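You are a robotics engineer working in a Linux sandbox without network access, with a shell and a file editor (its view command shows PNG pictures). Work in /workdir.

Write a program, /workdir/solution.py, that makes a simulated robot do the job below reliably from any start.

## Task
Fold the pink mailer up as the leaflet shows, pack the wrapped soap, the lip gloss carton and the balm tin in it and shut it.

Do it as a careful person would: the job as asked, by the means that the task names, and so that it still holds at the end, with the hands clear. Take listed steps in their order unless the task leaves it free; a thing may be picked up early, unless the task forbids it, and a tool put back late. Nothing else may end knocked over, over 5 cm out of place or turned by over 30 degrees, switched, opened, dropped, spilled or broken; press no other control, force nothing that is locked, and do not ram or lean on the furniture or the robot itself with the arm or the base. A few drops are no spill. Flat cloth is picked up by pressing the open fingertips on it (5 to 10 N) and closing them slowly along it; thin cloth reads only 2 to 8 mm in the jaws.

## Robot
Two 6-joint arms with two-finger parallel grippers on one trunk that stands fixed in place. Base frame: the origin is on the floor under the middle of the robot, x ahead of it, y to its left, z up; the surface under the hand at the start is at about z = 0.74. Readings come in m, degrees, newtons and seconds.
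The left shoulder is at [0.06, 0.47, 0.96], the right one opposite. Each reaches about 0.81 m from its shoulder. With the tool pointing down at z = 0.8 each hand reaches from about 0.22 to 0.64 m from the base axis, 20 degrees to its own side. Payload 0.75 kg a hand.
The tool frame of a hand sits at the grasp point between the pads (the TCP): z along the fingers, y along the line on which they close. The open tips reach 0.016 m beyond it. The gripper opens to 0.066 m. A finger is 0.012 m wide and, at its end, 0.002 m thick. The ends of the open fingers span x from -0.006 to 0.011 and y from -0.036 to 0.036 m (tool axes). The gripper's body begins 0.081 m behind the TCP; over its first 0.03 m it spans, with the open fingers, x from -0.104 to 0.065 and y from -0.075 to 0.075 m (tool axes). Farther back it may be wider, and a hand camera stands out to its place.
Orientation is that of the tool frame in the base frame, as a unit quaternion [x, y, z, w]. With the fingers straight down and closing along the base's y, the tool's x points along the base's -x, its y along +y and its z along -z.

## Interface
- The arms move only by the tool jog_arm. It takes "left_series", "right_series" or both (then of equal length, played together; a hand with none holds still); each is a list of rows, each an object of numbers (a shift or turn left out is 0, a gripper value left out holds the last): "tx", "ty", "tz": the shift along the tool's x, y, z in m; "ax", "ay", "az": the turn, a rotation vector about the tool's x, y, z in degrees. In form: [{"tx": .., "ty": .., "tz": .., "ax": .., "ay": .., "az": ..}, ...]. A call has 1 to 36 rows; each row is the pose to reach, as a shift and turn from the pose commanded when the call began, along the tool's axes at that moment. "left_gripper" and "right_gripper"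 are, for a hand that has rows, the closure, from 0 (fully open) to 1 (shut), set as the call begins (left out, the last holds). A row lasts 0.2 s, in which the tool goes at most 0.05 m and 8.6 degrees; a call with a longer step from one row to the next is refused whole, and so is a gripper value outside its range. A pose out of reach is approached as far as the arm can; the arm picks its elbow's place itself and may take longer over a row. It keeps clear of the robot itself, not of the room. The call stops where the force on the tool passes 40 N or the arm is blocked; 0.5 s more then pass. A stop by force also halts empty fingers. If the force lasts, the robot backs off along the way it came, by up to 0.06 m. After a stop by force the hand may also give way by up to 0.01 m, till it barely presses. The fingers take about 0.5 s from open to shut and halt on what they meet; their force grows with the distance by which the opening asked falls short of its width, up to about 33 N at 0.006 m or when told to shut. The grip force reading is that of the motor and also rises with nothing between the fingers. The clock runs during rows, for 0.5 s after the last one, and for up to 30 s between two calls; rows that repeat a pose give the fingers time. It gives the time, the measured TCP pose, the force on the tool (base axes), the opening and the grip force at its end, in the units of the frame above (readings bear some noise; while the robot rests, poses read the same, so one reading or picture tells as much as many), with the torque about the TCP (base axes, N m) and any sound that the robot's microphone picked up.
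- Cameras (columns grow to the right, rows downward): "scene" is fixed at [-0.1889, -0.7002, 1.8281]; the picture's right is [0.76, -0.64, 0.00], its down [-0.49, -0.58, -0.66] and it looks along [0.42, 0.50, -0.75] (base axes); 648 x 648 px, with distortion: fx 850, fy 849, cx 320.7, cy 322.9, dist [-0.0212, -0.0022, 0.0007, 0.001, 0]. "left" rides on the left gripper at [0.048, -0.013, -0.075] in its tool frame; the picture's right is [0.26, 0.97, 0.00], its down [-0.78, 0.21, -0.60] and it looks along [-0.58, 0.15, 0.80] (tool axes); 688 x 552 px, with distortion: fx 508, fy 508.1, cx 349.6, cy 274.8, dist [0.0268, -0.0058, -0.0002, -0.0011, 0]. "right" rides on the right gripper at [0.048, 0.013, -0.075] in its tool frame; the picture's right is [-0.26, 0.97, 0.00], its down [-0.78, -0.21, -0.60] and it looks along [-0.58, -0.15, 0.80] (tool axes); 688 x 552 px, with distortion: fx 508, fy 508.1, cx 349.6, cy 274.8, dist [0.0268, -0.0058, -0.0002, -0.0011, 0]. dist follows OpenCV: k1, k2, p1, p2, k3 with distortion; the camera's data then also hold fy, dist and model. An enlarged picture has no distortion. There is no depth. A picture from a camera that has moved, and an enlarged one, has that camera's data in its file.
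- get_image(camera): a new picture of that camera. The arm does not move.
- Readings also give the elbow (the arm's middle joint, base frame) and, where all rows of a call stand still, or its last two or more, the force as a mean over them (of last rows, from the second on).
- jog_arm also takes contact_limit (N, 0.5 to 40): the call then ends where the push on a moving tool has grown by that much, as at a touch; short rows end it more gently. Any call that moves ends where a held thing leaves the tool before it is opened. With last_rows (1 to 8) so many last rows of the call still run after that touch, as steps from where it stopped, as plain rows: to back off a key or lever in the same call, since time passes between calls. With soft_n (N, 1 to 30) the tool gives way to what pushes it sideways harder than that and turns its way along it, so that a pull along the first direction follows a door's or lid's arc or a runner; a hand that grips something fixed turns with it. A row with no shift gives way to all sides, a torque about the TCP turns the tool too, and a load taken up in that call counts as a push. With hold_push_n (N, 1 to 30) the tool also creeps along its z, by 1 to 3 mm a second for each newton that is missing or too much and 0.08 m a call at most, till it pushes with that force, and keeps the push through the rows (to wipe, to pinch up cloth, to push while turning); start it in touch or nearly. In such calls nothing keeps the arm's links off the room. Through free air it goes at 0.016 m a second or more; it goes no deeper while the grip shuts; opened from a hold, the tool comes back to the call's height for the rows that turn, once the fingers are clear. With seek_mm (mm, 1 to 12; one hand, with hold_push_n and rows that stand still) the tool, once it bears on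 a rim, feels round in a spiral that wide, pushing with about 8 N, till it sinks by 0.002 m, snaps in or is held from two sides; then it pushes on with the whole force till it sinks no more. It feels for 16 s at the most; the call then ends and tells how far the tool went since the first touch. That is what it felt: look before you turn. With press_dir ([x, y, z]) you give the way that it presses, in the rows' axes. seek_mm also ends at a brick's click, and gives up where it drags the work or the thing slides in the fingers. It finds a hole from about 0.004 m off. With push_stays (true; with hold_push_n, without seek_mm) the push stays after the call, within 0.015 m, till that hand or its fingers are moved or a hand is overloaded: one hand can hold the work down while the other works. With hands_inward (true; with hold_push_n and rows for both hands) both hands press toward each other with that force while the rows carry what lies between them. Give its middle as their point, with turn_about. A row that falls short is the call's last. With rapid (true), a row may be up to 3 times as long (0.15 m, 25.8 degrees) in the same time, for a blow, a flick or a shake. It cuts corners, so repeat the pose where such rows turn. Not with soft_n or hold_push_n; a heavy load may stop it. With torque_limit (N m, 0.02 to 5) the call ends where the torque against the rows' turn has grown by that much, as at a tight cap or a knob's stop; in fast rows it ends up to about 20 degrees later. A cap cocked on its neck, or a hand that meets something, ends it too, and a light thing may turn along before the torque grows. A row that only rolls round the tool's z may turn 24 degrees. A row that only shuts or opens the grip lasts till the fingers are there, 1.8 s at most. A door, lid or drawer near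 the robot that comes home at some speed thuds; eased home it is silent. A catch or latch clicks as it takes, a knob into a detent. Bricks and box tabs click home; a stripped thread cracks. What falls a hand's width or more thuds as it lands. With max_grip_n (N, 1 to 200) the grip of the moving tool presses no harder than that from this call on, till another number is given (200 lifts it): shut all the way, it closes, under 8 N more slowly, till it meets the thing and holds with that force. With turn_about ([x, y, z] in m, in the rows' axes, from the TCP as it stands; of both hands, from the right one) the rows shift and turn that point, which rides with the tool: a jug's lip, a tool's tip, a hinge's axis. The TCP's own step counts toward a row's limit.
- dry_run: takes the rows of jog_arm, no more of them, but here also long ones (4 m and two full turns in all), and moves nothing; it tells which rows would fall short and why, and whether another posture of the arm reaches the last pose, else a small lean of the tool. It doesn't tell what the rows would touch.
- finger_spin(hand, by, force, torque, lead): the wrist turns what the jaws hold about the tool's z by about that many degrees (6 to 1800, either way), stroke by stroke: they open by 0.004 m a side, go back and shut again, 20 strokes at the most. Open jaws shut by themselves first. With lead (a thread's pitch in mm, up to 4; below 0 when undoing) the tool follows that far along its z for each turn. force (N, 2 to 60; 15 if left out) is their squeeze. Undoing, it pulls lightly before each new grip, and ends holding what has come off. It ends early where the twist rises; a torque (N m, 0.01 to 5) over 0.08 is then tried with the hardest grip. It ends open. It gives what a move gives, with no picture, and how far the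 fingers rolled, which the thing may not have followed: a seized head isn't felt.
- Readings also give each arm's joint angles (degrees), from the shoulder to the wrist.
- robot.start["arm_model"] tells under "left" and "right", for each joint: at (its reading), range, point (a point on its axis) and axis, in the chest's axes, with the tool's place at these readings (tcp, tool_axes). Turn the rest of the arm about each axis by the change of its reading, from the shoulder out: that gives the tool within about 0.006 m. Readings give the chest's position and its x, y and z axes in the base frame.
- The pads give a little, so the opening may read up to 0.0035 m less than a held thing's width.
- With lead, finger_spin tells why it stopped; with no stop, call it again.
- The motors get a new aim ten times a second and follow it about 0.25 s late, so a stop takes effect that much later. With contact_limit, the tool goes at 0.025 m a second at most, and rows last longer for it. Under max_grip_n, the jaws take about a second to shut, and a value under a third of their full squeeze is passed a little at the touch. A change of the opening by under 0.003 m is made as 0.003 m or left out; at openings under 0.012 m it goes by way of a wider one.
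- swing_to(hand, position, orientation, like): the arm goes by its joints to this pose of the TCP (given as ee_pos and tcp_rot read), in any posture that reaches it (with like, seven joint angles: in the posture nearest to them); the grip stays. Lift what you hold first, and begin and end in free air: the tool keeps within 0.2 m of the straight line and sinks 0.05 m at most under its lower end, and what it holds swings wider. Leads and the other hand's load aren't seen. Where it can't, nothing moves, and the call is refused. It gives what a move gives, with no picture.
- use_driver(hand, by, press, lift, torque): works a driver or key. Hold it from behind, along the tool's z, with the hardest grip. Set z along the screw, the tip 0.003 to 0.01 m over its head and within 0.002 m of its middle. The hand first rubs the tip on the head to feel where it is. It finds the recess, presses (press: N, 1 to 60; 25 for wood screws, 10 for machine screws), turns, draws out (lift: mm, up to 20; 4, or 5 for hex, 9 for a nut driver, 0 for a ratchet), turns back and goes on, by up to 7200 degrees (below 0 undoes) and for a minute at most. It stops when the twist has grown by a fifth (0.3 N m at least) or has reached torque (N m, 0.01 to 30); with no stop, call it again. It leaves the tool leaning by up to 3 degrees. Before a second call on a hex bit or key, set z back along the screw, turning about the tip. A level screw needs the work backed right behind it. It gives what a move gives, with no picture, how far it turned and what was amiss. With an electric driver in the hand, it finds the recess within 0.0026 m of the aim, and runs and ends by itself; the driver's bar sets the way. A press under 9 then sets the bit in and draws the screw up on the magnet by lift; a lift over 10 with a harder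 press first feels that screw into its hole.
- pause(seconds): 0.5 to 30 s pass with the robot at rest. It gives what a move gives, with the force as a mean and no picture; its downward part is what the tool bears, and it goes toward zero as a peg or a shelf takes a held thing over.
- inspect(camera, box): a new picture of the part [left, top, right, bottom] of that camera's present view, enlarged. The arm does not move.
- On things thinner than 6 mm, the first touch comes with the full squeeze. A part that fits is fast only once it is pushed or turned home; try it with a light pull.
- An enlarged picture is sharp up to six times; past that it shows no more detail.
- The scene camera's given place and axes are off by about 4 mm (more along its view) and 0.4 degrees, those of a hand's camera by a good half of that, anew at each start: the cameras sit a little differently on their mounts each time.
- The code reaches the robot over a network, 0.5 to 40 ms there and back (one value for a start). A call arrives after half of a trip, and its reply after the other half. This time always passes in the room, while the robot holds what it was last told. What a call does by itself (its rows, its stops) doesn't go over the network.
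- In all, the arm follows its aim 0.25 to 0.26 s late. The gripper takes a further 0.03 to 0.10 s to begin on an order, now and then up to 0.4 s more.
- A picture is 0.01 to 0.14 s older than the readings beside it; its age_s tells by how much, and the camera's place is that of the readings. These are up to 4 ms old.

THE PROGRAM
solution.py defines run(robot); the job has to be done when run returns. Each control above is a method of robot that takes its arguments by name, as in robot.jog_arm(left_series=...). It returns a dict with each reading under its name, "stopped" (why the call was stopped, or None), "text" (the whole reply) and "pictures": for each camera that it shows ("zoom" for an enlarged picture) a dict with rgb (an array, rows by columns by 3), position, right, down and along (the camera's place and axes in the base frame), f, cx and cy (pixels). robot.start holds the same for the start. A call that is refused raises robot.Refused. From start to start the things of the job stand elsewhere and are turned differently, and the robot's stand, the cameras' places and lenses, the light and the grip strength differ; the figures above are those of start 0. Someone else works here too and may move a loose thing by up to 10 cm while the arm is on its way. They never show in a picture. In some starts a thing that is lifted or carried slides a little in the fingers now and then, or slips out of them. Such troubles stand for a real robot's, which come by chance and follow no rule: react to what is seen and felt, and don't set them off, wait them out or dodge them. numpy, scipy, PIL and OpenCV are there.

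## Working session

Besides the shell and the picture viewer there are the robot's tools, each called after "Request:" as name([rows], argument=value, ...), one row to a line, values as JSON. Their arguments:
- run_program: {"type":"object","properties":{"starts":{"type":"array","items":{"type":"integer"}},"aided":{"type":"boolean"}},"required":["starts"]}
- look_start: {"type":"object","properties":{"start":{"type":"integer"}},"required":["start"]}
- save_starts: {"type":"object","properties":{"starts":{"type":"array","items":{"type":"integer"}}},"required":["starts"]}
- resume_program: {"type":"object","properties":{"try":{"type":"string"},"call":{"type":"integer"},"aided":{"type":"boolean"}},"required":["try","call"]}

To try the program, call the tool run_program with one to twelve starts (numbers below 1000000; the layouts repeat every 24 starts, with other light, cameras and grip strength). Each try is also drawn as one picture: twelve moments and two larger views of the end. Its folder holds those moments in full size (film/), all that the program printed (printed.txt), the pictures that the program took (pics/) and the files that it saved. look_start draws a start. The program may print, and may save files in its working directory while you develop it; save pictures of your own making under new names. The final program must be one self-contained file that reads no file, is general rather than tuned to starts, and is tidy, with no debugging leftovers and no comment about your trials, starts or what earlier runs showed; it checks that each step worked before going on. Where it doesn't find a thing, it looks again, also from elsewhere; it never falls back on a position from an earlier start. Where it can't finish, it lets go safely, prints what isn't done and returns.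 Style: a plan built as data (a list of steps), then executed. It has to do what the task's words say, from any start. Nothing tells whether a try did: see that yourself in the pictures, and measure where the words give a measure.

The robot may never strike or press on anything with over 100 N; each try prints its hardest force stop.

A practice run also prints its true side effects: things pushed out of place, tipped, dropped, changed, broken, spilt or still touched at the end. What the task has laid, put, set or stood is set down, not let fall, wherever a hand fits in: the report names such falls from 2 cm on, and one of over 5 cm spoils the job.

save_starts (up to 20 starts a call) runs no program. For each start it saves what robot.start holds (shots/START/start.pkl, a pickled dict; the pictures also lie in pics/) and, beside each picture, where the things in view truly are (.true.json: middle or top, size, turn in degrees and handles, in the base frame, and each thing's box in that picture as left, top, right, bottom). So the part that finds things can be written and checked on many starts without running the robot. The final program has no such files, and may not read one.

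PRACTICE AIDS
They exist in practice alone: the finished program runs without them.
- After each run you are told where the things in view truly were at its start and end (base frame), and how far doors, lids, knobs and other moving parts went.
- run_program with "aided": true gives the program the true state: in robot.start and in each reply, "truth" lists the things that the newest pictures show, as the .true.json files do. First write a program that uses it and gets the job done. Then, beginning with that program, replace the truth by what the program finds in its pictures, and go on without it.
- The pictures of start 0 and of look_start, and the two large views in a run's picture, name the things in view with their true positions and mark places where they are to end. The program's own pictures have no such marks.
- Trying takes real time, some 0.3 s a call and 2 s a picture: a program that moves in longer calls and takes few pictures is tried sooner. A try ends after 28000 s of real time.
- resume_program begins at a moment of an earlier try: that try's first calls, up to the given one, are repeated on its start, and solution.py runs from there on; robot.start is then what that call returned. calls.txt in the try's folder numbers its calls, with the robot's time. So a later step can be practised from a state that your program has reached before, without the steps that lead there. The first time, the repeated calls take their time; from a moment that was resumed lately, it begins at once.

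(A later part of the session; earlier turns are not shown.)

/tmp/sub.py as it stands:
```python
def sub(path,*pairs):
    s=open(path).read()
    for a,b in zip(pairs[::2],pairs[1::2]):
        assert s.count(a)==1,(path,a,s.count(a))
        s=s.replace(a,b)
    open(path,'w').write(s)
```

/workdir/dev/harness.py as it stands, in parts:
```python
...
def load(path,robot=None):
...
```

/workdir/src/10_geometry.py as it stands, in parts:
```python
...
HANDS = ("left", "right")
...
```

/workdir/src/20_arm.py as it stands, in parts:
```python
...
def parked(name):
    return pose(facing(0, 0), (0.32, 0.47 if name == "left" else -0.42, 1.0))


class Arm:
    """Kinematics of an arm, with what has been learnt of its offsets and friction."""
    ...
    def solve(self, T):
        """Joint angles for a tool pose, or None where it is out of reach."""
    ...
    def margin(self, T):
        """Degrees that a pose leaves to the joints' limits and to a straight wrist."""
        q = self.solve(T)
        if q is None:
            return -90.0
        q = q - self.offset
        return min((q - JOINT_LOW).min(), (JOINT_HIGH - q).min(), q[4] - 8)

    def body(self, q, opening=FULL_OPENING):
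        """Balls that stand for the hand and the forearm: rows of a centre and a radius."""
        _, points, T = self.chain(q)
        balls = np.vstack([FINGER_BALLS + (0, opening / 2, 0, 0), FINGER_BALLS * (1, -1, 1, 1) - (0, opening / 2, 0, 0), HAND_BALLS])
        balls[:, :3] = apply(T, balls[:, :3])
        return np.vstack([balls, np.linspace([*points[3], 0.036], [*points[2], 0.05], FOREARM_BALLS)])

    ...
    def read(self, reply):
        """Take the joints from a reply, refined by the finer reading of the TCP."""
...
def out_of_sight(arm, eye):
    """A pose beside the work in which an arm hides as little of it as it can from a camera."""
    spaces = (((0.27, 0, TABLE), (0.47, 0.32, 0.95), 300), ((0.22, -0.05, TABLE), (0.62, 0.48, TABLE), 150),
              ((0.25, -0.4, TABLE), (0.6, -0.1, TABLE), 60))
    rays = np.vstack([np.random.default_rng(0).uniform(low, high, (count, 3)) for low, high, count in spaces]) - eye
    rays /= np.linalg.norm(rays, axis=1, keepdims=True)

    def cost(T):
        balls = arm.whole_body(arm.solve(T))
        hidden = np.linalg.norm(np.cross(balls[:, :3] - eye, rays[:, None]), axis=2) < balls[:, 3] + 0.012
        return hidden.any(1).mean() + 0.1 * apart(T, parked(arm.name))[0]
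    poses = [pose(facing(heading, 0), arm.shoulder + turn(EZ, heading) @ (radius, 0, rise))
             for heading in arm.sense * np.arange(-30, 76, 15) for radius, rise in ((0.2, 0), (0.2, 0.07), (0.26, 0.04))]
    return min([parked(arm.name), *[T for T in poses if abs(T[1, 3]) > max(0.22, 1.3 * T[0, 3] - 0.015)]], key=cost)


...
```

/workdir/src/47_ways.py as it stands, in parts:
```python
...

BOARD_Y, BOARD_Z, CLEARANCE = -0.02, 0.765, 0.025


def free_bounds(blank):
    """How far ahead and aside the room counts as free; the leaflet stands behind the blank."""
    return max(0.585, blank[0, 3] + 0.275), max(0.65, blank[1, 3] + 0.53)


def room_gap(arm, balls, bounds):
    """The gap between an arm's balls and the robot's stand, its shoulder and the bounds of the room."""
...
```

```bash
cd /workdir; cat dev/harness.py dev/looks.py dev/lib.py; cat /tmp/t2.py; cat /tmp/e1.py
```

```text
# ------------------------------------------------ development harness
import pickle, json, os, copy
np.set_printoptions(suppress=True, linewidth=200, precision=1)
class Spy:
    def __init__(s, robot, n=0):
        s._r=robot; s.n=n; s.start=robot.start; s.Refused=robot.Refused; s.T={}; s.told={}; s.log=[]; s._take(robot.start)
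    def _take(s,r):
        s.now={t['name']:t for t in r.get('truth',[])}; s.T.update(s.now)
    def __getattr__(s,k):
        f=getattr(s._r,k)
        def g(**kw):
            s.n+=1
            try: r=f(**kw)
            except s.Refused as e:
                s.n-=1; P('REFUSED',s.n,k,kw.get('hand'),str(e)[:300],out=not QUIET); raise
            s._take(r)
            if r.get('stopped'): P('STOP',s.n,r['stopped'][:90],out=not QUIET)
            odd=[l[:260] for l in r.get('text','').split('\n') if not l.startswith(('time_s','left_','right_','chest','left joints','right joints','taken','truth','stopped','stops so far'))]
            if odd and k!='inspect': P('NOTE',s.n,odd,out=not QUIET)
            return r
        return g
LOG=open('log.txt','w')
def P(*a,out=True):
    if out: print(*a)
    print(*a,file=LOG,flush=True)
def short(n): return ''.join(w[0] if w not in('wing','top','tuck') else w[:2] for w in n.replace('pink mailer ','').split())
def true_angles(spy): return {short(n):v['now'] for n,v in spy.now.items() if 'now' in v}
def show(spy,tag='',out=True):
    m=spy.now.get('pink mailer')
    P(f'#{spy.n}',tag,(m['centre'],m['yaw'],m['tilt']) if m else None,' '.join(f"{n}={v:.0f}" for n,v in sorted(true_angles(spy).items()) if abs(v)>0.9),out=out)
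def true_box(spy):
    t=spy.now; m=t['pink mailer']
    loc={'right outer wall':(0.094,0),'left outer wall':(-0.094,0),'front wall':(0,-0.0595),'back wall':(0,0.0595)}
    A=[(0,0)];Bp=[m['centre'][:2]]
    for k,v in loc.items():
        if 'pink mailer '+k in t: A.append(v);Bp.append(t['pink mailer '+k]['pivot'][:2])
    A=np.array(A);Bp=np.array(Bp);a=A-A.mean(0);b=Bp-Bp.mean(0)
    yaw=np.degrees(np.arctan2((a[:,0]*b[:,1]-a[:,1]*b[:,0]).sum(),(a*b).sum())) if len(A)>3 else m['yaw']
    return flat(*(Bp.mean(0)-turn(EZ,yaw)[:2,:2]@A.mean(0)),yaw,0.74)
def save(name,spy,obj):
    rig=obj if isinstance(obj,Rig) else obj.rig
    r=rig.robot; rig.robot=None; rep=rig.reply; rig.reply={k:v for k,v in rep.items() if k!='pictures'}
    def plain(o):
        if isinstance(o,(Rig,Arm)) or type(o).__name__ in('Job','Mailer'): return ('OBJ',type(o).__name__,{k:plain(v) for k,v in o.__dict__.items() if k!='seen'})
        if isinstance(o,dict): return {k:plain(v) for k,v in o.items()}
        return o
    pickle.dump((spy.n,plain(obj)),open(f'ck_{name}.pkl','wb')); rig.robot=r; rig.reply=rep
    P('CK',name,spy.n,out=False)
def load(path,robot=None):
    n,o=pickle.load(open('/workdir/runs/'+path,'rb'))
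    def build(o):
        if isinstance(o,tuple) and len(o)==3 and isinstance(o[0],str) and o[0]=='OBJ':
            x=object.__new__(globals()[o[1]]); x.__dict__.update({k:build(v) for k,v in o[2].items()}); return x
        if isinstance(o,dict): return {k:build(v) for k,v in o.items()}
        return o
    o=build(o)
    if robot is None: return o
    rig=(o if isinstance(o,Rig) else o.rig); rig.__dict__.setdefault('adrift',set())
    spy=Spy(robot,n); (o if isinstance(o,Rig) else o.rig).robot=spy
    spy.start=dict(spy.start,pictures={'scene':o.scene0})
    return spy,o
def miss(rig,h):
    a=rig.arms[h]; return (a.tool()[:3,3]-a.tool(a.aim)[:3,3])*1000
def put(R,p,point):
    return pose(R,np.asarray(p,float)-R@point)
def relook(rig,h,B,spans=(50,35,20,10,5,3)):
    a=rig.arms[h]; pic=rig.picture(h); cam=a.tool()@a.camera
    seen,match=fit_blank(pic,inv(cam)@B,slack=(0.003,0.01),spans=spans)
    N=cam@seen; e=inv(B)@N; P('relook',len(match[0]),e[:3,3]*1000,np.degrees(rotvec(e)))
    return N
def low_finger(R,d):
    return 1 if (R[:,1]@np.asarray(d,float))>0 else -1
def lowest(R,finger,opening):
    pts=np.array([(x,s*(opening/2+y),TIP_Z) for x in(-0.0016,0.008) for y in(0,0.0025) for s in((finger,) if finger else(-1,1))])
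    z=pts@R[2]; return pts[z<z.min()+0.0004].mean(0)
def hp(B,u,v,z,heading,tilt,roll=0,point=None,opening=0):
    R=facing(heading,tilt,roll)
    if point is None: point=lowest(R,0,opening)
    return B@put(R,np.array([u,v,z])*MM,point)
def bearing(rig,h,B,u,v):
    p=apply(B,(u*MM,v*MM,0))-rig.arms[h].shoulder; return np.degrees(np.arctan2(p[1],p[0]))-yaw_of(B)
def where(rig,h,B,point=None):
    a=rig.arms[h]; T=inv(B)@a.tool()
    return apply(T,lowest(T[:3,:3],0,a.opening) if point is None else point)*1000
def pinch_lift(spy,rig,B,edge,out,name,press,force,gap=4,pre=-2.2,angles=(30,),h='left',speed=0.03,verbose=True):
    L=rig.arms[h]; d=np.array([np.cos(np.radians(out)),np.sin(np.radians(out)),0]); edge=np.array([*edge,0])*MM; gap*=MM
    def Hr(roll,a,z,op):
        R=facing(out,a,roll); return B@put(R,edge+d*(gap-0.066)+(0,0,z),tip(low_finger(R,-d),op))
    roll=max((90,-90),key=lambda r:min(L.margin(Hr(r,0,0,.066)),L.margin(Hr(r,angles[-1],0,.066)))-0.01*abs(L.solve(Hr(r,0,0,.066))[5]))
    H=lambda *a:Hr(roll,*a)
    def tips():
        T=inv(B)@L.tool(); s=low_finger(T[:3,:3],-d)
        return [np.array([(p-edge)@d,p[2]])*1000 for p in (apply(T,tip(s,L.opening)),apply(T,tip(-s,L.opening)))]
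    def st(a):
        if verbose: P(a,*tips(),rig.reply[h+'_ft_force'][2],L.opening,rig.reply[h+'_grasp_force'],true_angles(spy).get(name))
    rig.glide({h:H(pre,0.04,0.066)},jaws={h:0.066}); B=relook(rig,h,B); rig.line({h:H(pre,0.008,0.066)},free=True); rig.settle(h); B=relook(rig,h,B,(10,5,3))
    z=0.003-press*MM
    rig.line({h:H(pre,z,0.066)},speed=0.012); st('down')
    op=0.066-gap-0.001
    rig.line({h:H(pre,z,op)},speed=0.012,jaws={h:0},wait=2,max_grip_n=force); st('pinch')
    for a in angles:
        rig.line({h:H(a,z,op)},speed=speed); st(a)
        if rig.reply[h+'_grasp_force']<0.8: break
    rig.line({h:H(a,z,0.066)},jaws={h:0.066},wait=1,max_grip_n=200)
    rig.line({h:H(a,0.06,0.066)}); show(spy,'up')
    return B
def fingers(rig,h,B):
    a=rig.arms[h]; T=inv(B)@a.tool(); return [apply(T,tip(s,a.opening))*1000 for s in(-1,1)]
def best_roll(rig,h,make,rolls=(90,-90)):
    a=rig.arms[h]
    def sc(r):
        Ts=make(r); Ts=[Ts] if isinstance(Ts,np.ndarray) else Ts
        m=min(a.margin(T) for T in Ts); return min(m,25)-(0.01*abs(a.solve(Ts[0])[5]) if m>-90 else 0)
    return max(rolls,key=sc)
def pinch2(spy,rig,B,edge,out,name,press=12,force=5,gap=4,pre=-2.0,angles=(10,20,30),h='left',speed=0.03,verbose=True,look=True):
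    L=rig.arms[h]; d=np.array([np.cos(np.radians(out)),np.sin(np.radians(out)),0]); edge=np.array([*edge,0])*MM; gap*=MM
    def Hr(roll,a,z,op):
        R=facing(out,a,roll); return B@put(R,edge+d*(gap-0.066)+(0,0,z),tip(low_finger(R,-d),op))
    roll=best_roll(rig,h,lambda r:[Hr(r,0,0,.066),Hr(r,angles[-1],0,.066)])
    H=lambda *a:Hr(roll,*a)
    def tips():
        T=inv(B)@L.tool(); s=low_finger(T[:3,:3],-d)
        return [np.array([(p-edge)@d,p[2]])*1000 for p in (apply(T,tip(s,L.opening)),apply(T,tip(-s,L.opening)))]
    def st(a):
        if verbose: P(a,*tips(),rig.reply[h+'_ft_force'][2],L.opening,rig.reply[h+'_grasp_force'],true_angles(spy).get(name),spy.now['pink mailer']['centre'][:2])
    rig.glide({h:H(pre,0.04,0.066)},jaws={h:0.066})
    if look: B=relook(rig,h,B)
    rig.line({h:H(pre,0.008,0.066)},free=True); rig.settle(h)
    if look: B=relook(rig,h,B,(10,5,3))
    rig.line({h:H(pre,0.001,0.066)},speed=0.012); z=tips()[0][1]*MM; rig.press({h:press}); st('down')
    op=0.066-gap-0.001
    rig.line({h:H(pre,z,op)},speed=0.012,jaws={h:0},wait=2,max_grip_n=force); st('pinch')
    for a in angles:
        rig.line({h:H(a,z,op)},speed=speed); st(a)
        if rig.reply[h+'_grasp_force']<0.8: break
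    L.push=np.zeros(3)
    rig.line({h:H(a,z+0.002,0.066)},jaws={h:0.066},wait=1,max_grip_n=200)
    rig.line({h:H(a,0.06,0.066)}); show(spy,'up')
    return B
def sp(B,u,v,z,heading,tilt,roll,opening=0.066):
    """lowest point of the lower finger at u,v,z"""
    R=facing(heading,tilt,roll); f=1 if R[2,1]<0 else -1
    return B@put(R,np.array([u,v,z])*MM,tip(f,opening)+(0,f*0.0025*(tilt>5),0))
def spw(rig,h,B):
    a=rig.arms[h]; T=inv(B)@a.tool(); f=1 if T[2,1]<0 else -1
    return apply(T,tip(f,a.opening)+(0,f*0.0025,0))*1000
def F(rig,h,B): return B[:3,:3].T@np.array(rig.reply[h+'_ft_force'])
def boxnow(spy,rig): return rig.C@true_box(spy)
def hold(rig,h,B,u,v,heading,tilt,roll,force,z=3):
    H=lambda z:hp(B,u,v,z,heading,tilt,roll)
    rig.glide({h:H(z+50)},jaws={h:0}); rig.line({h:H(z+6)},free=True); rig.line({h:H(z-4)},speed=0.02); rig.press({h:force})
def unhold(rig,h,up=0.06):
    a=rig.arms[h]; a.push=np.zeros(3); rig.line({h:shift(z=up)@a.tool(a.aim)})
def on_panel(B,name,angles,u,v,z=1.5):
    return B@panel_poses(angles)[name]@shift(u*MM,v*MM,z*MM)
def wallgrip(B,u,r,theta,roll,lean=0,dz=0):
    """tips r mm from the front hinge on the wall at angle theta; lean tilts the hand within the wall's plane (toward +u when positive)"""
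    R=facing(90,90,roll)            # fingers along +v, jaws vertical
    R=turn(EZ,lean)@R
    return shift(z=dz*MM)@B@panel_poses({'front wall':theta})['front wall']@put(R,np.array([u,-59.5-r,1.5])*MM,tip(0))
def edgegrip(B,name,angles,along,r,roll,lean=0,dz=0):
    """tips r mm from the panel's crease, fingers pointing at the crease"""
    _,point,out,_=PANELS[name]
    R=turn(EZ,lean)@facing(np.degrees(np.arctan2(-out[1],-out[0])),90,roll)
    return shift(z=dz*MM)@B@panel_poses(angles)[name]@put(R,point+out*r*MM+abs(out[[1,0,2]])*along*MM,tip(0))
def natural(rig,h,p,tilt,rolls=(0,),dh=0):
    """world tool axes heading along the arm's bearing"""
    a=rig.arms[h]; b=np.degrees(np.arctan2(*(np.asarray(p)-a.shoulder)[1::-1]))
    return facing(b+dh,tilt,rolls[0])
def drag(spy,rig,B,goal,spots={'left':(-118,90),'right':(125,0)},N=13):
    n=int(max(abs(wrap(yaw_of(goal)-yaw_of(B)))/20,np.linalg.norm(goal[:2,3]-B[:2,3])/0.08))+1
    Bs=[blend(B,goal,k/(n*4)) for k in range(n*4+1)]
    pts={h:[apply(b,np.array([*spots[h],3])*MM) for b in Bs] for h in HANDS}
    def H(h,p,dz=0):
        R=natural(rig,h,p,tilt[h]); return put(R,p+(0,0,dz*MM),lowest(R,0,0))
    tilt={}
    for h in HANDS:
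        for t in (0,10,20,30,38,45,50):
            tilt[h]=t
            if min(rig.arms[h].margin(H(h,p,dz)) for p in pts[h] for dz in(0,50))>15: break
    P('tilt',tilt)
    rig.glide({h:H(h,pts[h][0],50) for h in HANDS},jaws={h:0 for h in HANDS}); rig.line({h:H(h,pts[h][0],7) for h in HANDS},free=True)
    rig.line({h:H(h,pts[h][0],-4) for h in HANDS},speed=0.02)
    dz={h:where(rig,h,B)[2]-3 for h in HANDS}; rig.press({h:N for h in HANDS}); P('dz',dz)
    for k in range(n):
        for h in HANDS:
            d=pts[h][4*k+4]-pts[h][4*k]; rig.arms[h].push=-EZ*N+0.35*N*d/(np.linalg.norm(d)+0.004)
        rig.line({h:[H(h,p,dz[h]) for p in pts[h][4*k+1:4*k+5]] for h in HANDS},speed=0.04); show(spy,f"drag {miss(rig,'left')} {miss(rig,'right')} {F(rig,'left',B)} {F(rig,'right',B)}")
    for h in HANDS: rig.arms[h].push=np.zeros(3)
    rig.line({h:shift(z=0.07)@rig.arms[h].tool() for h in HANDS})
def touching(B,panel,angles,spot,R,finger=0,opening=0.0,off=0):
    """tool pose with a fingertip on the outer face of a panel, and the way that it pushes"""
    T=panel_poses(angles)[panel]; n=T[:3,2]; p=apply(T,np.array([*spot,-off])*MM)
    c=tip_corners(finger,opening); mid=c.mean(0); lead=((c-mid)@R.T@n).max()
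    return B@put(R,p-n*lead,mid),B[:3,:3]@n
def lerp(x,table):
    t=np.array(table,float); return [np.interp(x,t[:,0],t[:,k]) for k in range(1,t.shape[1])]
def status(spy,rig,B,tag,h='left'):
    o='right' if h=='left' else 'left'
    show(spy,f"{tag} m{B[:3,:3].T@miss(rig,h)} op{rig.arms[h].opening*1000:.0f} F{F(rig,h,B).round()} o{B[:3,:3].T@miss(rig,o)}")
LONG={short(n):n for n in PANELS}
QUIET=False
def _note(job,tag):
    spy=job.rig.robot
    if spy is None: return
    s=' '.join(f"{h[0]}:m{(job.box[:3,:3].T@miss(job.rig,h)).round()} op{job.rig.arms[h].opening*1000:.0f}" for h in HANDS)
    m=spy.now.get('pink mailer'); e=''
    if m: d=inv(job.box)@job.rig.C@flat(*m['centre'][:2],m['yaw'],TABLE); e=f"box({d[0,3]*1000:.0f},{d[1,3]*1000:.0f},{yaw_of(d):.0f},z{m['centre'][2]*1000-741:.0f},t{m['tilt']})"
    old=getattr(spy,'told',{}); now=true_angles(spy); spy.told={**old,**now}
    P(f'#{spy.n}',tag,s.replace('. ',' ').replace('.]',']'),e,' '.join(f"{n}={v:.0f}" for n,v in sorted(now.items()) if abs(v-old.get(n,0))>1.9),out=not QUIET)
Job.note=_note
def zoom_on(job,half=0.3):
    spy=job.rig.robot; p=spy.start['pictures']['scene'] if 'pictures' in spy.start and 'scene' in spy.start['pictures'] else job.scene0
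    q=apply(inv(camera_pose(p))@job.box,(0,0.04,0.05)); c=pixels(p,q); r=half*p['f']/q[2]
    return spy.inspect(camera='scene',box=[int(np.clip(x,0,648)) for x in (c[0]-r,c[1]-r,c[0]+r,c[1]+r)])['pictures']['zoom']
_look=Job.look
def draw_seen(job,name):
    sight,state=job.seen; img=sight.picture['rgb'][:,:,::-1].copy()
    _,_,at,_,rim=sight.edges(sight.seeing@placed_panels(state))
    for p,r in zip(at,rim): cv2.circle(img,(int(p[0]),int(p[1])),1,(0,255,0) if r else (255,0,0),-1)
    cv2.imwrite(name,img)
def logged_look(job,*doubtful):
    spy=job.rig.robot; before=job.state(); import time; t0=time.process_time()
    try: _look(job,*doubtful)
    finally:
        if spy is not None:
            sight,state=job.seen; draw_seen(job,f'seen_{spy.n:04d}.jpg')
            pickle.dump(dict(pic={k:v for k,v in sight.picture.items() if k not in('pink','hue','light')},free=sight.free.astype(np.uint8),camera=inv(sight.seeing),before=before,after=state,doubtful=doubtful,loose=set(job.loose),C=job.rig.C,truth=spy.now),open(f'look_{spy.n:04d}.pkl','wb'))
            m=spy.now.get('pink mailer'); e=''
            if m:
                d=inv(job.box)@boxnow(spy,job.rig); e=f"err({d[0,3]*1000:.0f},{d[1,3]*1000:.0f},{yaw_of(d):.1f}) rock {job.rock:.0f}/{m['tilt']} "
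                e+=' '.join(f"{n}={job.angles[LONG[n]]:.0f}/{v:.0f}" for n,v in sorted(true_angles(spy).items()) if abs(job.angles[LONG[n]]-v)>4 or LONG[n] in doubtful)
            else: e=' '.join(f"{short(n)}={state[n]:.0f}" for n in doubtful)
            P(f'#{spy.n} LOOK {sight.share[0]:.2f} {time.process_time()-t0:.0f}s at({state["x"]*1000:.0f},{state["y"]*1000:.0f},{state["yaw"]:.0f})',e,out=not QUIET)
Job.look=logged_look
def run_stages(spy,job,first=0,last=99):
    try:
        for k,(name,steps) in list(enumerate(PLAN))[first:last]:
            do_stage(job,steps); save(str(k+1),spy,job)
    except Trouble as e:
        P('GAVE UP',k,name,spy.n,e); job.let_go()
    items_in_box(job); show(spy,'end')
def begin(robot):
    spy=Spy(robot); rig=Rig(spy); B,camera=survey(rig)
    if 'pink mailer' in spy.now: rig.C=B@inv(true_box(spy)); P('cal',rig.cal[0],round(rig.cal[1],2),(B[:3,3]-true_box(spy)[:3,3])*1000,B[:2,3]*1000,round(yaw_of(B)),out=not QUIET)
    else: rig.C=np.eye(4)
    job=Job(rig,B,camera); job.scene0={k:v for k,v in spy.start['pictures']['scene'].items() if k not in('pink','hue','light')}; save('0',spy,job)
    return spy,job
def dev_packed(job,view):
    spy=job.rig.robot
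    if spy is None: return
    pickle.dump(dict(pic=view[0],camera=view[1],box=job.box,C=job.rig.C,truth=spy.now),open(f'packed_{spy.n}.pkl','wb'))
    P(f'#{spy.n} PACKED',sorted(job.packed),*[f"{k}{(apply(inv(job.box)@job.rig.C,spy.now[n]['centre'])*1000).round()}{wrap(spy.now[n]['yaw']-yaw_of(job.box)-90,180):.0f}/{spy.now[n]['tilt']}" for k,n in ITEM_NAMES.items() if n in spy.now and k in job.lifted],out=not QUIET)
Job.dev_packed=dev_packed
def dev_held(job,item,grasp,tag):
    spy=job.rig.robot
    if spy is None: return
    arm=job.rig.arms['right']; pic,cam=job.hand_picture('right'); G=grasp@inv(fingertip((4,0,GRIP_HEIGHT),grasp[:3,:3]))
    s,x,y,yaw=spot(pic,grasp@arm.camera,item,np.array([*grasp[:2,3],BOARD_TOP+ITEM_HEIGHT]),(0.04,0.04),[yaw_of(grasp)])
    t=spy.now.get(ITEM_NAMES[item]); rel=(apply(inv(arm.tool())@job.rig.C,t['centre'])*1000).round() if t else None
    pickle.dump(dict(pic=pic,mount=arm.camera,grasp=grasp,rel=rel,t=t),open(f'held_{item}_{tag}_{spy.n}.pkl','wb'))
    P(f'#{spy.n} HELD',item,tag,f'{s:.2f}',(turn(EZ,180-yaw_of(grasp))[:2,:2]@(np.array([x,y])-grasp[:2,3])*1000).round(),'true',rel,t and t['tilt'],f'op{arm.opening*1000:.0f}',job.miss('right').round(),out=not QUIET)
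Job.dev_held=dev_held
ITEM_NAMES={'soap':'wrapped soap','carton':'lip gloss carton','tin':'balm tin'}
def true_find(job,item):
    spy=job.rig.robot; spy.get_image(camera='scene'); t=spy.T[ITEM_NAMES[item]]
    return *apply(job.rig.C,t['centre'])[:2],t['yaw']+yaw_of(job.rig.C)
def items_in_box(job,out=True):
    spy=job.rig.robot; spy.get_image(camera='scene')
    if 'pink mailer' not in spy.now: return
    B=true_box(spy)
    for k,n in ITEM_NAMES.items():
        t=spy.now.get(n)
        if t: P(k,(apply(inv(B),t['centre'])*1000).round(),round(wrap(t['yaw']-yaw_of(B))),t['tilt'],out=out)
def peek(job,hand,target,heading,tilt,away=0.2,roll=0,half=70):
    """put a hand camera to look at a point (mm, box frame) and take a zoom"""
    arm=job.rig.arms[hand]; R=facing(heading,tilt,roll); sight=R@arm.camera[:3,2]
    T=pose(R,np.array(target)*MM-away*sight-R@arm.camera[:3,3]); job.go(hand,T,opening=66)
def snap(job,hand,target,half=70):
    arm=job.rig.arms[hand]; p=job.rig.robot.start['pictures'][hand] if hand in job.rig.robot.start.get('pictures',{}) else dict(f=508,cx=349.6,cy=274.8)
    c=pixels(p,apply(inv(arm.tool()@arm.camera)@job.box,np.array(target)*MM))
    return job.rig.robot.inspect(camera=hand,box=[int(x) for x in (c[0]-half,c[1]-half*0.8,c[0]+half,c[1]+half*0.8)])
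def stat(job,side,t):
    spy=job.rig.robot; m=spy.now.get('pink mailer',{})
    P(spy.n,t,*[(job.box[:3,:3].T@miss(job.rig,h)).round() for h in (side,OTHER[side])],job.rig.reply[side+'_grasp_force'],round(job.rig.arms[side].opening*1000,1),{k:v for k,v in sorted(true_angles(spy).items()) if k in('bw','fw',side[0]+'wto',side[0]+'iw',side[0]+'ow')},m.get('centre'),m.get('yaw'))
exec(open('/workdir/dev/lib.py').read())
def load_look(f):
    d=pickle.load(open(f,'rb')); s=Sight(dict(d['pic']),d['camera'])
    s.free*=d['free']; s.trust*=d['free']; s.card*=d['free']
    t=d['truth']; true={}
    if 'pink mailer' in t:
        class S: now=t
        B=d['C']@true_box(S); true=dict(x=B[0,3],y=B[1,3],yaw=yaw_of(B),rock=t['pink mailer']['tilt'])
    true.update({n.replace('pink mailer ',''):v['now'] for n,v in t.items() if 'now' in v})
    return d,s,true
def errors(state,true,loose):
    e={}
    if 'x' in true: e['xy']=np.hypot(state['x']-true['x'],state['y']-true['y'])*1000; e['yaw']=abs(wrap(state['yaw']-true['yaw']))*2
    for n in loose:
        if n in true: e[short(n)]=abs(state[n]-true[n])
    return e
def measures(s,state):
    poses=s.seeing@placed_panels(state); m=s.shape(poses); k=np.ones((9,9),np.uint8)
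    rim=s.edges(poses)[4].sum(); share=s.match(state,3)[4].sum()/max(rim,1)
    pink=cv2.morphologyEx((s.card>0.3).astype(np.uint8),cv2.MORPH_OPEN,np.ones((3,3),np.uint8))
    n,lab=cv2.connectedComponents(pink); touch=np.isin(lab,np.unique(lab[(m>0)&(pink>0)]))&(pink>0)
    vis=(m*s.free).sum()+1
    spill=(touch&(cv2.dilate(m,k)==0)).sum()/vis
    hollow=((s.card<-0.3)&(cv2.erode(m,k)>0)).sum()/vis
    return share,rim,spill,hollow,vis/m.sum()
import glob,os,sys
_src=''.join(open(f).read() for f in sorted(glob.glob('/workdir/src/[1-8]*.py')))
exec(compile(_src,'src','exec'))
import pickle,json
np.set_printoptions(suppress=True, linewidth=200, precision=1)
def load_pic(path):
    path=path.replace('.png','').replace('.json','')
    d=json.load(open(path+'.json')); d['rgb']=cv2.imread(path+'.png')[:,:,::-1].copy(); return d
def truth(n):
    out={}
    for f in glob.glob(f'/workdir/shots/{n}/pics/*.true.json'):
        for t in json.load(open(f))['things']: out[t['name']]=t
    return out
_h=open('/workdir/dev/harness.py').read().replace("LOG=open('log.txt','w')","LOG=open(os.devnull,'w')")
exec(compile(_h,'harness','exec'))
exec(compile(open('/workdir/dev/coll.py').read(),'coll','exec'))
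ARMS={h:Arm(h) for h in HANDS}
exec(open('/workdir/dev/looks.py').read())
from multiprocessing import Pool
def one(f):
    d,s,true=load_look(f); e=errors(d['after'],true,d['loose'])
    return f,measures(s,d['after']),e,d['doubtful']
fs=sorted(glob.glob('/workdir/runs/07[678]_start*/look_*.pkl'))
with Pool(os.cpu_count()) as p: R=p.map(one,fs)
print(len(R),os.cpu_count())
M=np.array([r[1] for r in R]); print(np.percentile(M,[1,5,25,50,75,95,99],axis=0).round(3).tolist())
for f,m,e,db in R:
    bad={k:round(v) for k,v in e.items() if v>(8 if k in('xy','yaw') else 12)}
    if bad or m[0]<0.74 or m[2]>0.02 or m[4]<0.8: print(f[14:-4].replace('/look',''),' '.join(f'{x:.2f}' for x in m),bad,[short(x) for x in db])
_n=Job.note
def pnote(job,tag):
    job.rig.picture('scene'); _n(job,tag)
Job.note=pnote
def run(robot):
    s=open('/tmp/which').read().split()
    spy,job=load(s[0],robot)
    global ATTEMPTS; ATTEMPTS=2
    run_stages(spy,job,int(s[1]),int(s[2]))
```

```bash
cd /workdir; cat > /tmp/ed.py <<'EOF'
exec(open('/tmp/sub.py').read())
sub('/workdir/src/20_arm.py',
"""    return min([parked(arm.name), *[T for T in poses if abs(T[1, 3]) > max(0.22, 1.3 * T[0, 3] - 0.015)]], key=cost)
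""",
"""    poses = [T for T in poses if abs(T[1, 3]) > max(0.22, 1.3 * T[0, 3] - 0.015)
             and room_gap(arm, arm.body(arm.solve(T)), LEAST_ROOM) > 0.02]
    return min([parked(arm.name), *poses], key=cost)
""")
sub('/workdir/src/47_ways.py',
"""BOARD_Y, BOARD_Z, CLEARANCE = -0.02, 0.765, 0.025
""","""BOARD_Y, BOARD_Z, CLEARANCE = -0.02, 0.765, 0.025
LEAST_ROOM = (0.585, 0.65)
""",
"return max(0.585, blank[0, 3] + 0.275), max(0.65, blank[1, 3] + 0.53)",
"return np.maximum(LEAST_ROOM, blank[:2, 3] + (0.275, 0.53))")
EOF
python3 /tmp/ed.py; cat > /tmp/t3.py <<'EOF'
exec(open('/workdir/dev/lib.py').read())
for n in range(24):
    f=f'/workdir/shots/{n}/start.pkl'
    if not os.path.exists(f): continue
    s=pickle.load(open(f,'rb')); eye=np.array(s['pictures']['scene']['position'])
    out=[]
    for h in HANDS:
        a=Arm(h); T=out_of_sight(a,eye); out.append(f"{h} {T[:3,3].round(2).tolist()} gap {room_gap(a,a.body(a.solve(T)),LEAST_ROOM)*1000:.0f} m{a.margin(T):.0f}")
    print(n,eye.round(2).tolist(),*out)
EOF
python3 /tmp/t3.py; time python3 /tmp/t2.py; nproc
```

```text
0 [-0.19, -0.7, 1.83] left [0.32, 0.47, 1.0] gap 99 m44 right [0.25, -0.52, 0.96] gap 43 m36
1 [-0.12, -0.95, 2.18] left [0.32, 0.47, 1.0] gap 99 m44 right [0.11, -0.28, 0.96] gap 43 m36
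2 [0.26, 0.7, 1.6] left [0.16, 0.3, 1.03] gap 43 m36 right [0.32, -0.42, 1.0] gap 107 m44
3 [-0.02, -0.32, 1.57] left [0.32, 0.47, 1.0] gap 99 m44 right [0.32, -0.47, 1.0] gap 99 m44
4 [0.14, 0.17, 1.8] left [0.32, 0.47, 1.0] gap 99 m44 right [0.32, -0.42, 1.0] gap 107 m44
5 [-0.17, -1.05, 2.06] left [0.32, 0.47, 1.0] gap 99 m44 right [0.11, -0.28, 0.96] gap 43 m36
6 [0.16, 0.65, 1.46] left [0.11, 0.28, 1.03] gap 34 m36 right [0.32, -0.42, 1.0] gap 107 m44
7 [0.17, 0.62, 1.52] left [0.11, 0.28, 1.03] gap 34 m36 right [0.32, -0.42, 1.0] gap 107 m44
8 [-0.07, -0.92, 2.12] left [0.32, 0.47, 1.0] gap 99 m44 right [0.11, -0.28, 0.96] gap 43 m36
9 [0.04, -0.8, 1.82] left [0.32, 0.47, 1.0] gap 99 m44 right [0.11, -0.28, 0.96] gap 43 m36
10 [0.36, 0.6, 1.67] left [0.2, 0.33, 1.03] gap 43 m36 right [0.32, -0.42, 1.0] gap 107 m44
11 [-0.15, -0.8, 1.63] left [0.32, 0.47, 1.0] gap 99 m44 right [0.25, -0.42, 0.96] gap 43 m36
12 [-0.26, -0.23, 1.53] left [0.32, 0.47, 1.0] gap 99 m44 right [0.32, -0.42, 1.0] gap 107 m44
13 [0.15, -0.64, 1.6] left [0.32, 0.47, 1.0] gap 99 m44 right [0.25, -0.52, 0.96] gap 43 m36
14 [0.26, -0.47, 1.63] left [0.32, 0.47, 1.0] gap 99 m44 right [0.26, -0.47, 1.03] gap 43 m36
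15 [0.48, -0.73, 1.47] left [0.32, 0.47, 1.0] gap 99 m44 right [0.23, -0.37, 1.03] gap 43 m36
16 [-0.07, -0.55, 1.82] left [0.32, 0.47, 1.0] gap 99 m44 right [0.25, -0.52, 0.96] gap 43 m36
17 [0.24, -0.53, 1.59] left [0.32, 0.47, 1.0] gap 99 m44 right [0.26, -0.47, 0.96] gap 43 m36
18 [0.01, -0.27, 1.63] left [0.32, 0.47, 1.0] gap 99 m44 right [0.31, -0.4, 1.0] gap 103 m44
19 [0.2, -0.95, 1.68] left [0.32, 0.47, 1.0] gap 99 m44 right [0.11, -0.28, 1.03] gap 34 m36
20 [0.32, 0.53, 1.56] left [0.25, 0.52, 1.03] gap 43 m36 right [0.32, -0.42, 1.0] gap 107 m44
21 [0.03, 0.19, 1.73] left [0.32, 0.47, 1.0] gap 99 m44 right [0.32, -0.42, 1.0] gap 107 m44
22 [0.12, -0.55, 1.56] left [0.32, 0.47, 1.0] gap 99 m44 right [0.25, -0.52, 0.96] gap 43 m36
23 [-0.24, -0.67, 1.78] left [0.32, 0.47, 1.0] gap 99 m44 right [0.25, -0.52, 0.96] gap 43 m36
388 2
[[0.665, 71.96, 0.0, 0.0, 0.171], [0.756, 125.05, 0.0, 0.0, 0.469], [0.902, 217.0, 0.0, 0.002, 0.997], [0.945, 255.0, 0.0, 0.011, 1.0], [0.975, 294.0, 0.0, 0.021, 1.0], [0.994, 341.0, 0.007, 0.112, 1.0], [1.0, 363.69, 0.09, 0.134, 1.0]]
076_start3_0074 0.91 361.00 0.00 0.00 1.00 {'xy': 15} ['r', 'bw']
077_start0_0099 0.93 161.00 0.00 0.00 1.00 {'xy': 20} ['r', 'bw']
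077_start0_0125 0.98 339.00 0.00 0.00 0.99 {'lbe': 15} ['bw']
077_start0_0156 0.73 272.00 0.00 0.03 1.00 {} ['rfe', 'rbe']
077_start1_0101 0.90 383.00 0.00 0.00 1.00 {'xy': 16} ['r', 'bw']
077_start1_0127 0.96 350.00 0.00 0.01 1.00 {'lbe': 14} ['bw']
077_start2_0035 0.99 214.00 0.00 0.00 0.39 {} []
077_start2_0053 0.98 215.00 0.00 0.00 0.39 {} ['llwi']
077_start2_0073 1.00 214.00 0.00 0.00 0.36 {'xy': 17} ['r', 'bw']
077_start2_0084 0.99 164.00 0.00 0.00 0.28 {} ['fw']
077_start2_0099 0.92 124.00 0.00 0.02 0.24 {} ['bw']
077_start2_0109 0.96 100.00 0.00 0.00 0.22 {} []
077_start2_0130 0.70 123.00 0.07 0.03 0.23 {} ['rfe', 'rbe']
077_start2_0140 1.00 165.00 0.00 0.00 0.41 {} []
077_start2_0163 0.99 165.00 0.00 0.00 0.43 {} ['lfe', 'lbe']
077_start2_0180 0.99 164.00 0.00 0.00 0.36 {} ['llwi']
077_start2_0222 0.86 166.00 0.02 0.01 0.38 {} ['row', 'rwto', 'riw']
077_start2_0265 0.89 140.00 0.08 0.01 0.55 {} ['low', 'lwto', 'liw']
077_start2_0282 0.87 164.00 0.03 0.02 0.59 {} ['llwi']
077_start2_0299 0.86 154.00 0.03 0.02 0.60 {} ['rlwi']
077_start2_0308 0.93 120.00 0.00 0.02 0.57 {} []
077_start2_0326 0.93 121.00 0.00 0.03 0.58 {} []
077_start2_0347 0.94 119.00 0.00 0.02 0.56 {} []
077_start2_0365 0.94 122.00 0.00 0.02 0.57 {} []
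077_start2_0377 0.99 103.00 0.00 0.00 0.60 {} ['tuf']
077_start2_0398 0.84 146.00 0.00 0.00 0.53 {} ['l']
077_start4_0074 0.97 315.00 0.00 0.00 1.00 {'xy': 16} ['r', 'bw']
077_start4_0131 0.97 169.00 0.09 0.01 1.00 {} ['rfe', 'rbe']
077_start4_0137 0.99 165.00 0.09 0.01 1.00 {} ['lfe', 'lbe']
077_start5_0112 0.86 206.00 0.00 0.00 1.00 {'xy': 22} ['r', 'bw']
077_start5_0138 0.95 323.00 0.00 0.00 0.98 {'lbe': 19} ['bw']
077_start5_0179 0.92 287.00 0.00 0.00 0.96 {'lbe': 17} []
077_start5_0438 0.66 232.00 0.00 0.01 0.99 {} ['l']
077_start6_0061 0.99 74.00 0.00 0.00 0.24 {} []
077_start6_0080 0.99 76.00 0.00 0.00 0.25 {} ['llwi']
077_start6_0100 1.00 56.00 0.00 0.00 0.12 {'xy': 17} ['r', 'bw']
077_start6_0115 0.72 241.00 0.00 0.01 1.00 {} ['fw']
077_start6_0134 0.76 301.00 0.00 0.02 1.00 {'lbe': 15} ['bw']
077_start6_0148 0.65 233.00 0.00 0.07 1.00 {'tuf': 16} []
077_start6_0173 0.70 229.00 0.00 0.05 1.00 {'tuf': 18} ['rfe', 'rbe']
077_start6_0187 0.76 292.00 0.00 0.06 1.00 {'tuf': 15} []
077_start6_0214 0.79 288.00 0.00 0.05 1.00 {'tuf': 14} ['lfe', 'lbe']
077_start6_0277 0.92 65.00 0.09 0.00 0.08 {} ['row', 'rwto', 'riw']
077_start6_0324 0.91 53.00 0.11 0.00 0.10 {} ['low', 'lwto', 'liw']
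077_start6_0341 0.92 53.00 0.11 0.00 0.11 {} ['llwi']
078_start10_0077 0.98 318.00 0.00 0.00 1.00 {'xy': 17} ['r', 'bw']
078_start10_0444 0.82 212.00 0.00 0.00 1.00 {'tuf': 36} ['l', 'tuf']
078_start11_0063 0.95 217.00 0.00 0.00 0.65 {} []
078_start11_0081 0.94 221.00 0.00 0.00 0.65 {} ['llwi']
078_start11_0101 0.74 269.00 0.00 0.01 0.90 {'xy': 14} ['r', 'bw']
078_start11_0112 0.95 207.00 0.00 0.00 0.72 {} ['fw']
078_start11_0127 0.95 194.00 0.00 0.00 0.71 {'lbe': 15} ['bw']
078_start11_0137 0.93 197.00 0.00 0.01 0.56 {} []
078_start11_0158 0.87 167.00 0.00 0.01 0.53 {'rbe': 43, 'rlwi': 25} ['rfe', 'rbe']
078_start11_0159 0.90 177.00 0.00 0.02 0.53 {'rbe': 42, 'rlwi': 25} ['rfe', 'rbe']
078_start11_0174 0.79 174.00 0.00 0.02 0.51 {'rlwi': 22} ['rfe', 'rbe']
078_start11_0184 0.85 215.00 0.01 0.01 0.70 {'lbe': 15} []
078_start11_0207 0.97 208.00 0.00 0.01 0.70 {} ['lfe', 'lbe']
078_start11_0224 0.98 205.00 0.00 0.01 0.66 {} ['llwi']
078_start11_0267 0.98 154.00 0.00 0.01 0.51 {} ['row', 'rwto', 'riw']
078_start11_0304 0.98 150.00 0.00 0.01 0.46 {} ['low', 'lwto', 'liw']
078_start11_0321 0.98 135.00 0.00 0.01 0.48 {} ['llwi']
078_start11_0338 0.99 141.00 0.00 0.01 0.51 {} ['rlwi']
078_start11_0347 1.00 75.00 0.00 0.00 0.57 {} []
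078_start11_0369 1.00 73.00 0.00 0.00 0.57 {} []
078_start11_0391 0.99 75.00 0.00 0.00 0.56 {} []
078_start11_0415 1.00 74.00 0.00 0.00 0.56 {} []
078_start11_0427 0.86 77.00 0.00 0.02 0.51 {} ['tuf']
078_start11_0451 0.99 85.00 0.00 0.00 0.18 {'l': 65} ['l', 'tuf']
078_start12_0036 0.98 217.00 0.00 0.00 0.72 {} []
078_start12_0054 0.98 219.00 0.00 0.00 0.73 {} ['llwi']
078_start12_0055 0.98 208.00 0.05 0.00 0.84 {'fw': 55} ['llwi', 'r', 'bw', 'fw']
078_start12_0061 0.98 208.00 0.05 0.00 0.84 {'fw': 55} ['llwi', 'r', 'bw', 'fw']
078_start12_0067 0.98 208.00 0.05 0.00 0.84 {'fw': 55} ['llwi', 'r', 'bw', 'fw']
078_start12_0073 0.99 208.00 0.05 0.00 0.84 {'fw': 50} ['llwi', 'r', 'bw', 'fw']
078_start12_0079 0.98 209.00 0.05 0.00 0.84 {'fw': 55} ['llwi', 'r', 'bw', 'fw']
078_start13_0074 0.93 385.00 0.00 0.00 1.00 {'xy': 16} ['r', 'bw']
078_start13_0131 0.76 244.00 0.06 0.00 1.00 {} ['rfe', 'rbe']
078_start14_0075 0.95 346.00 0.00 0.00 1.00 {'xy': 17} ['r', 'bw']
078_start14_0132 0.76 287.00 0.07 0.00 1.00 {} ['rfe', 'rbe']
078_start15_0096 0.93 375.00 0.00 0.00 1.00 {'xy': 15} ['r', 'bw']
078_start15_0122 0.94 325.00 0.00 0.01 1.00 {'lbe': 16} ['bw']
078_start16_0099 0.90 359.00 0.00 0.00 1.00 {'xy': 15} ['r', 'bw']
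078_start16_0125 0.96 300.00 0.00 0.01 0.99 {'lbe': 15} ['bw']
078_start16_0135 0.74 275.00 0.00 0.02 1.00 {} []
078_start16_0156 0.70 266.00 0.00 0.02 1.00 {} ['rfe', 'rbe']
078_start17_0074 0.94 349.00 0.00 0.00 1.00 {'xy': 16} ['r', 'bw']
078_start18_0077 0.93 340.00 0.00 0.00 1.00 {'xy': 15} ['r', 'bw']
078_start18_0134 0.70 263.00 0.00 0.02 1.00 {} ['rfe', 'rbe']
078_start7_0099 0.97 320.00 0.00 0.00 1.00 {'xy': 17} ['r', 'bw']
078_start7_0125 0.96 205.00 0.00 0.01 1.00 {'lbe': 18} ['bw']
078_start7_0136 0.93 255.00 0.00 0.02 1.00 {'lbe': 18} []
078_start7_0157 0.91 219.00 0.00 0.00 1.00 {'lbe': 18, 'tuf': 14, 'rlwi': 56, 'llwi': 23} ['rfe', 'rbe']
078_start7_0168 0.78 301.00 0.00 0.02 1.00 {'rlwi': 54, 'llwi': 22} []
078_start7_0191 0.83 314.00 0.00 0.02 1.00 {'rlwi': 53, 'llwi': 19} ['lfe', 'lbe']
078_start7_0208 0.89 275.00 0.00 0.02 1.00 {'rlwi': 53} ['llwi']
078_start7_0441 0.75 127.00 0.00 0.02 0.66 {'xy': 8, 'tuf': 12, 'rlwi': 32} ['l', 'tuf']
078_start7_0442 0.92 128.00 0.00 0.02 0.65 {'rlwi': 32} ['tuf', 'l', 'tuf']
078_start7_0464 0.73 136.00 0.15 0.02 0.40 {'xy': 96, 'yaw': 72, 'tuf': 25, 'l': 94} ['l', 'tuf']
078_start8_0076 0.91 362.00 0.00 0.00 1.00 {'xy': 15} ['r', 'bw']
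078_start8_0421 0.67 236.00 0.00 0.13 1.00 {'xy': 60, 'bw': 20, 'tuf': 38, 'l': 114} ['l', 'tuf']
078_start8_0423 0.67 234.00 0.00 0.13 1.00 {'xy': 60, 'bw': 20, 'tuf': 35, 'l': 114} ['tuf', 'l', 'tuf']
078_start8_0432 0.67 234.00 0.00 0.13 1.00 {'xy': 60, 'bw': 21, 'tuf': 32, 'l': 114} ['tuf', 'l', 'tuf']
078_start8_0441 0.66 234.00 0.00 0.13 1.00 {'xy': 60, 'bw': 21, 'tuf': 32, 'l': 114} ['tuf', 'l', 'tuf']
078_start8_0450 0.65 234.00 0.00 0.13 1.00 {'xy': 60, 'bw': 20, 'tuf': 32, 'l': 113} ['tuf', 'l', 'tuf']
078_start8_0459 0.67 234.00 0.00 0.13 1.00 {'xy': 60, 'bw': 20, 'tuf': 32, 'l': 113} ['tuf', 'l', 'tuf']
078_start9_0099 0.88 393.00 0.00 0.00 1.00 {'xy': 15} ['r', 'bw']
078_start9_0125 0.97 346.00 0.00 0.01 1.00 {'lbe': 15} ['bw']
2
real	0m11.841s
user	0m18.569s
sys	0m3.738s
```

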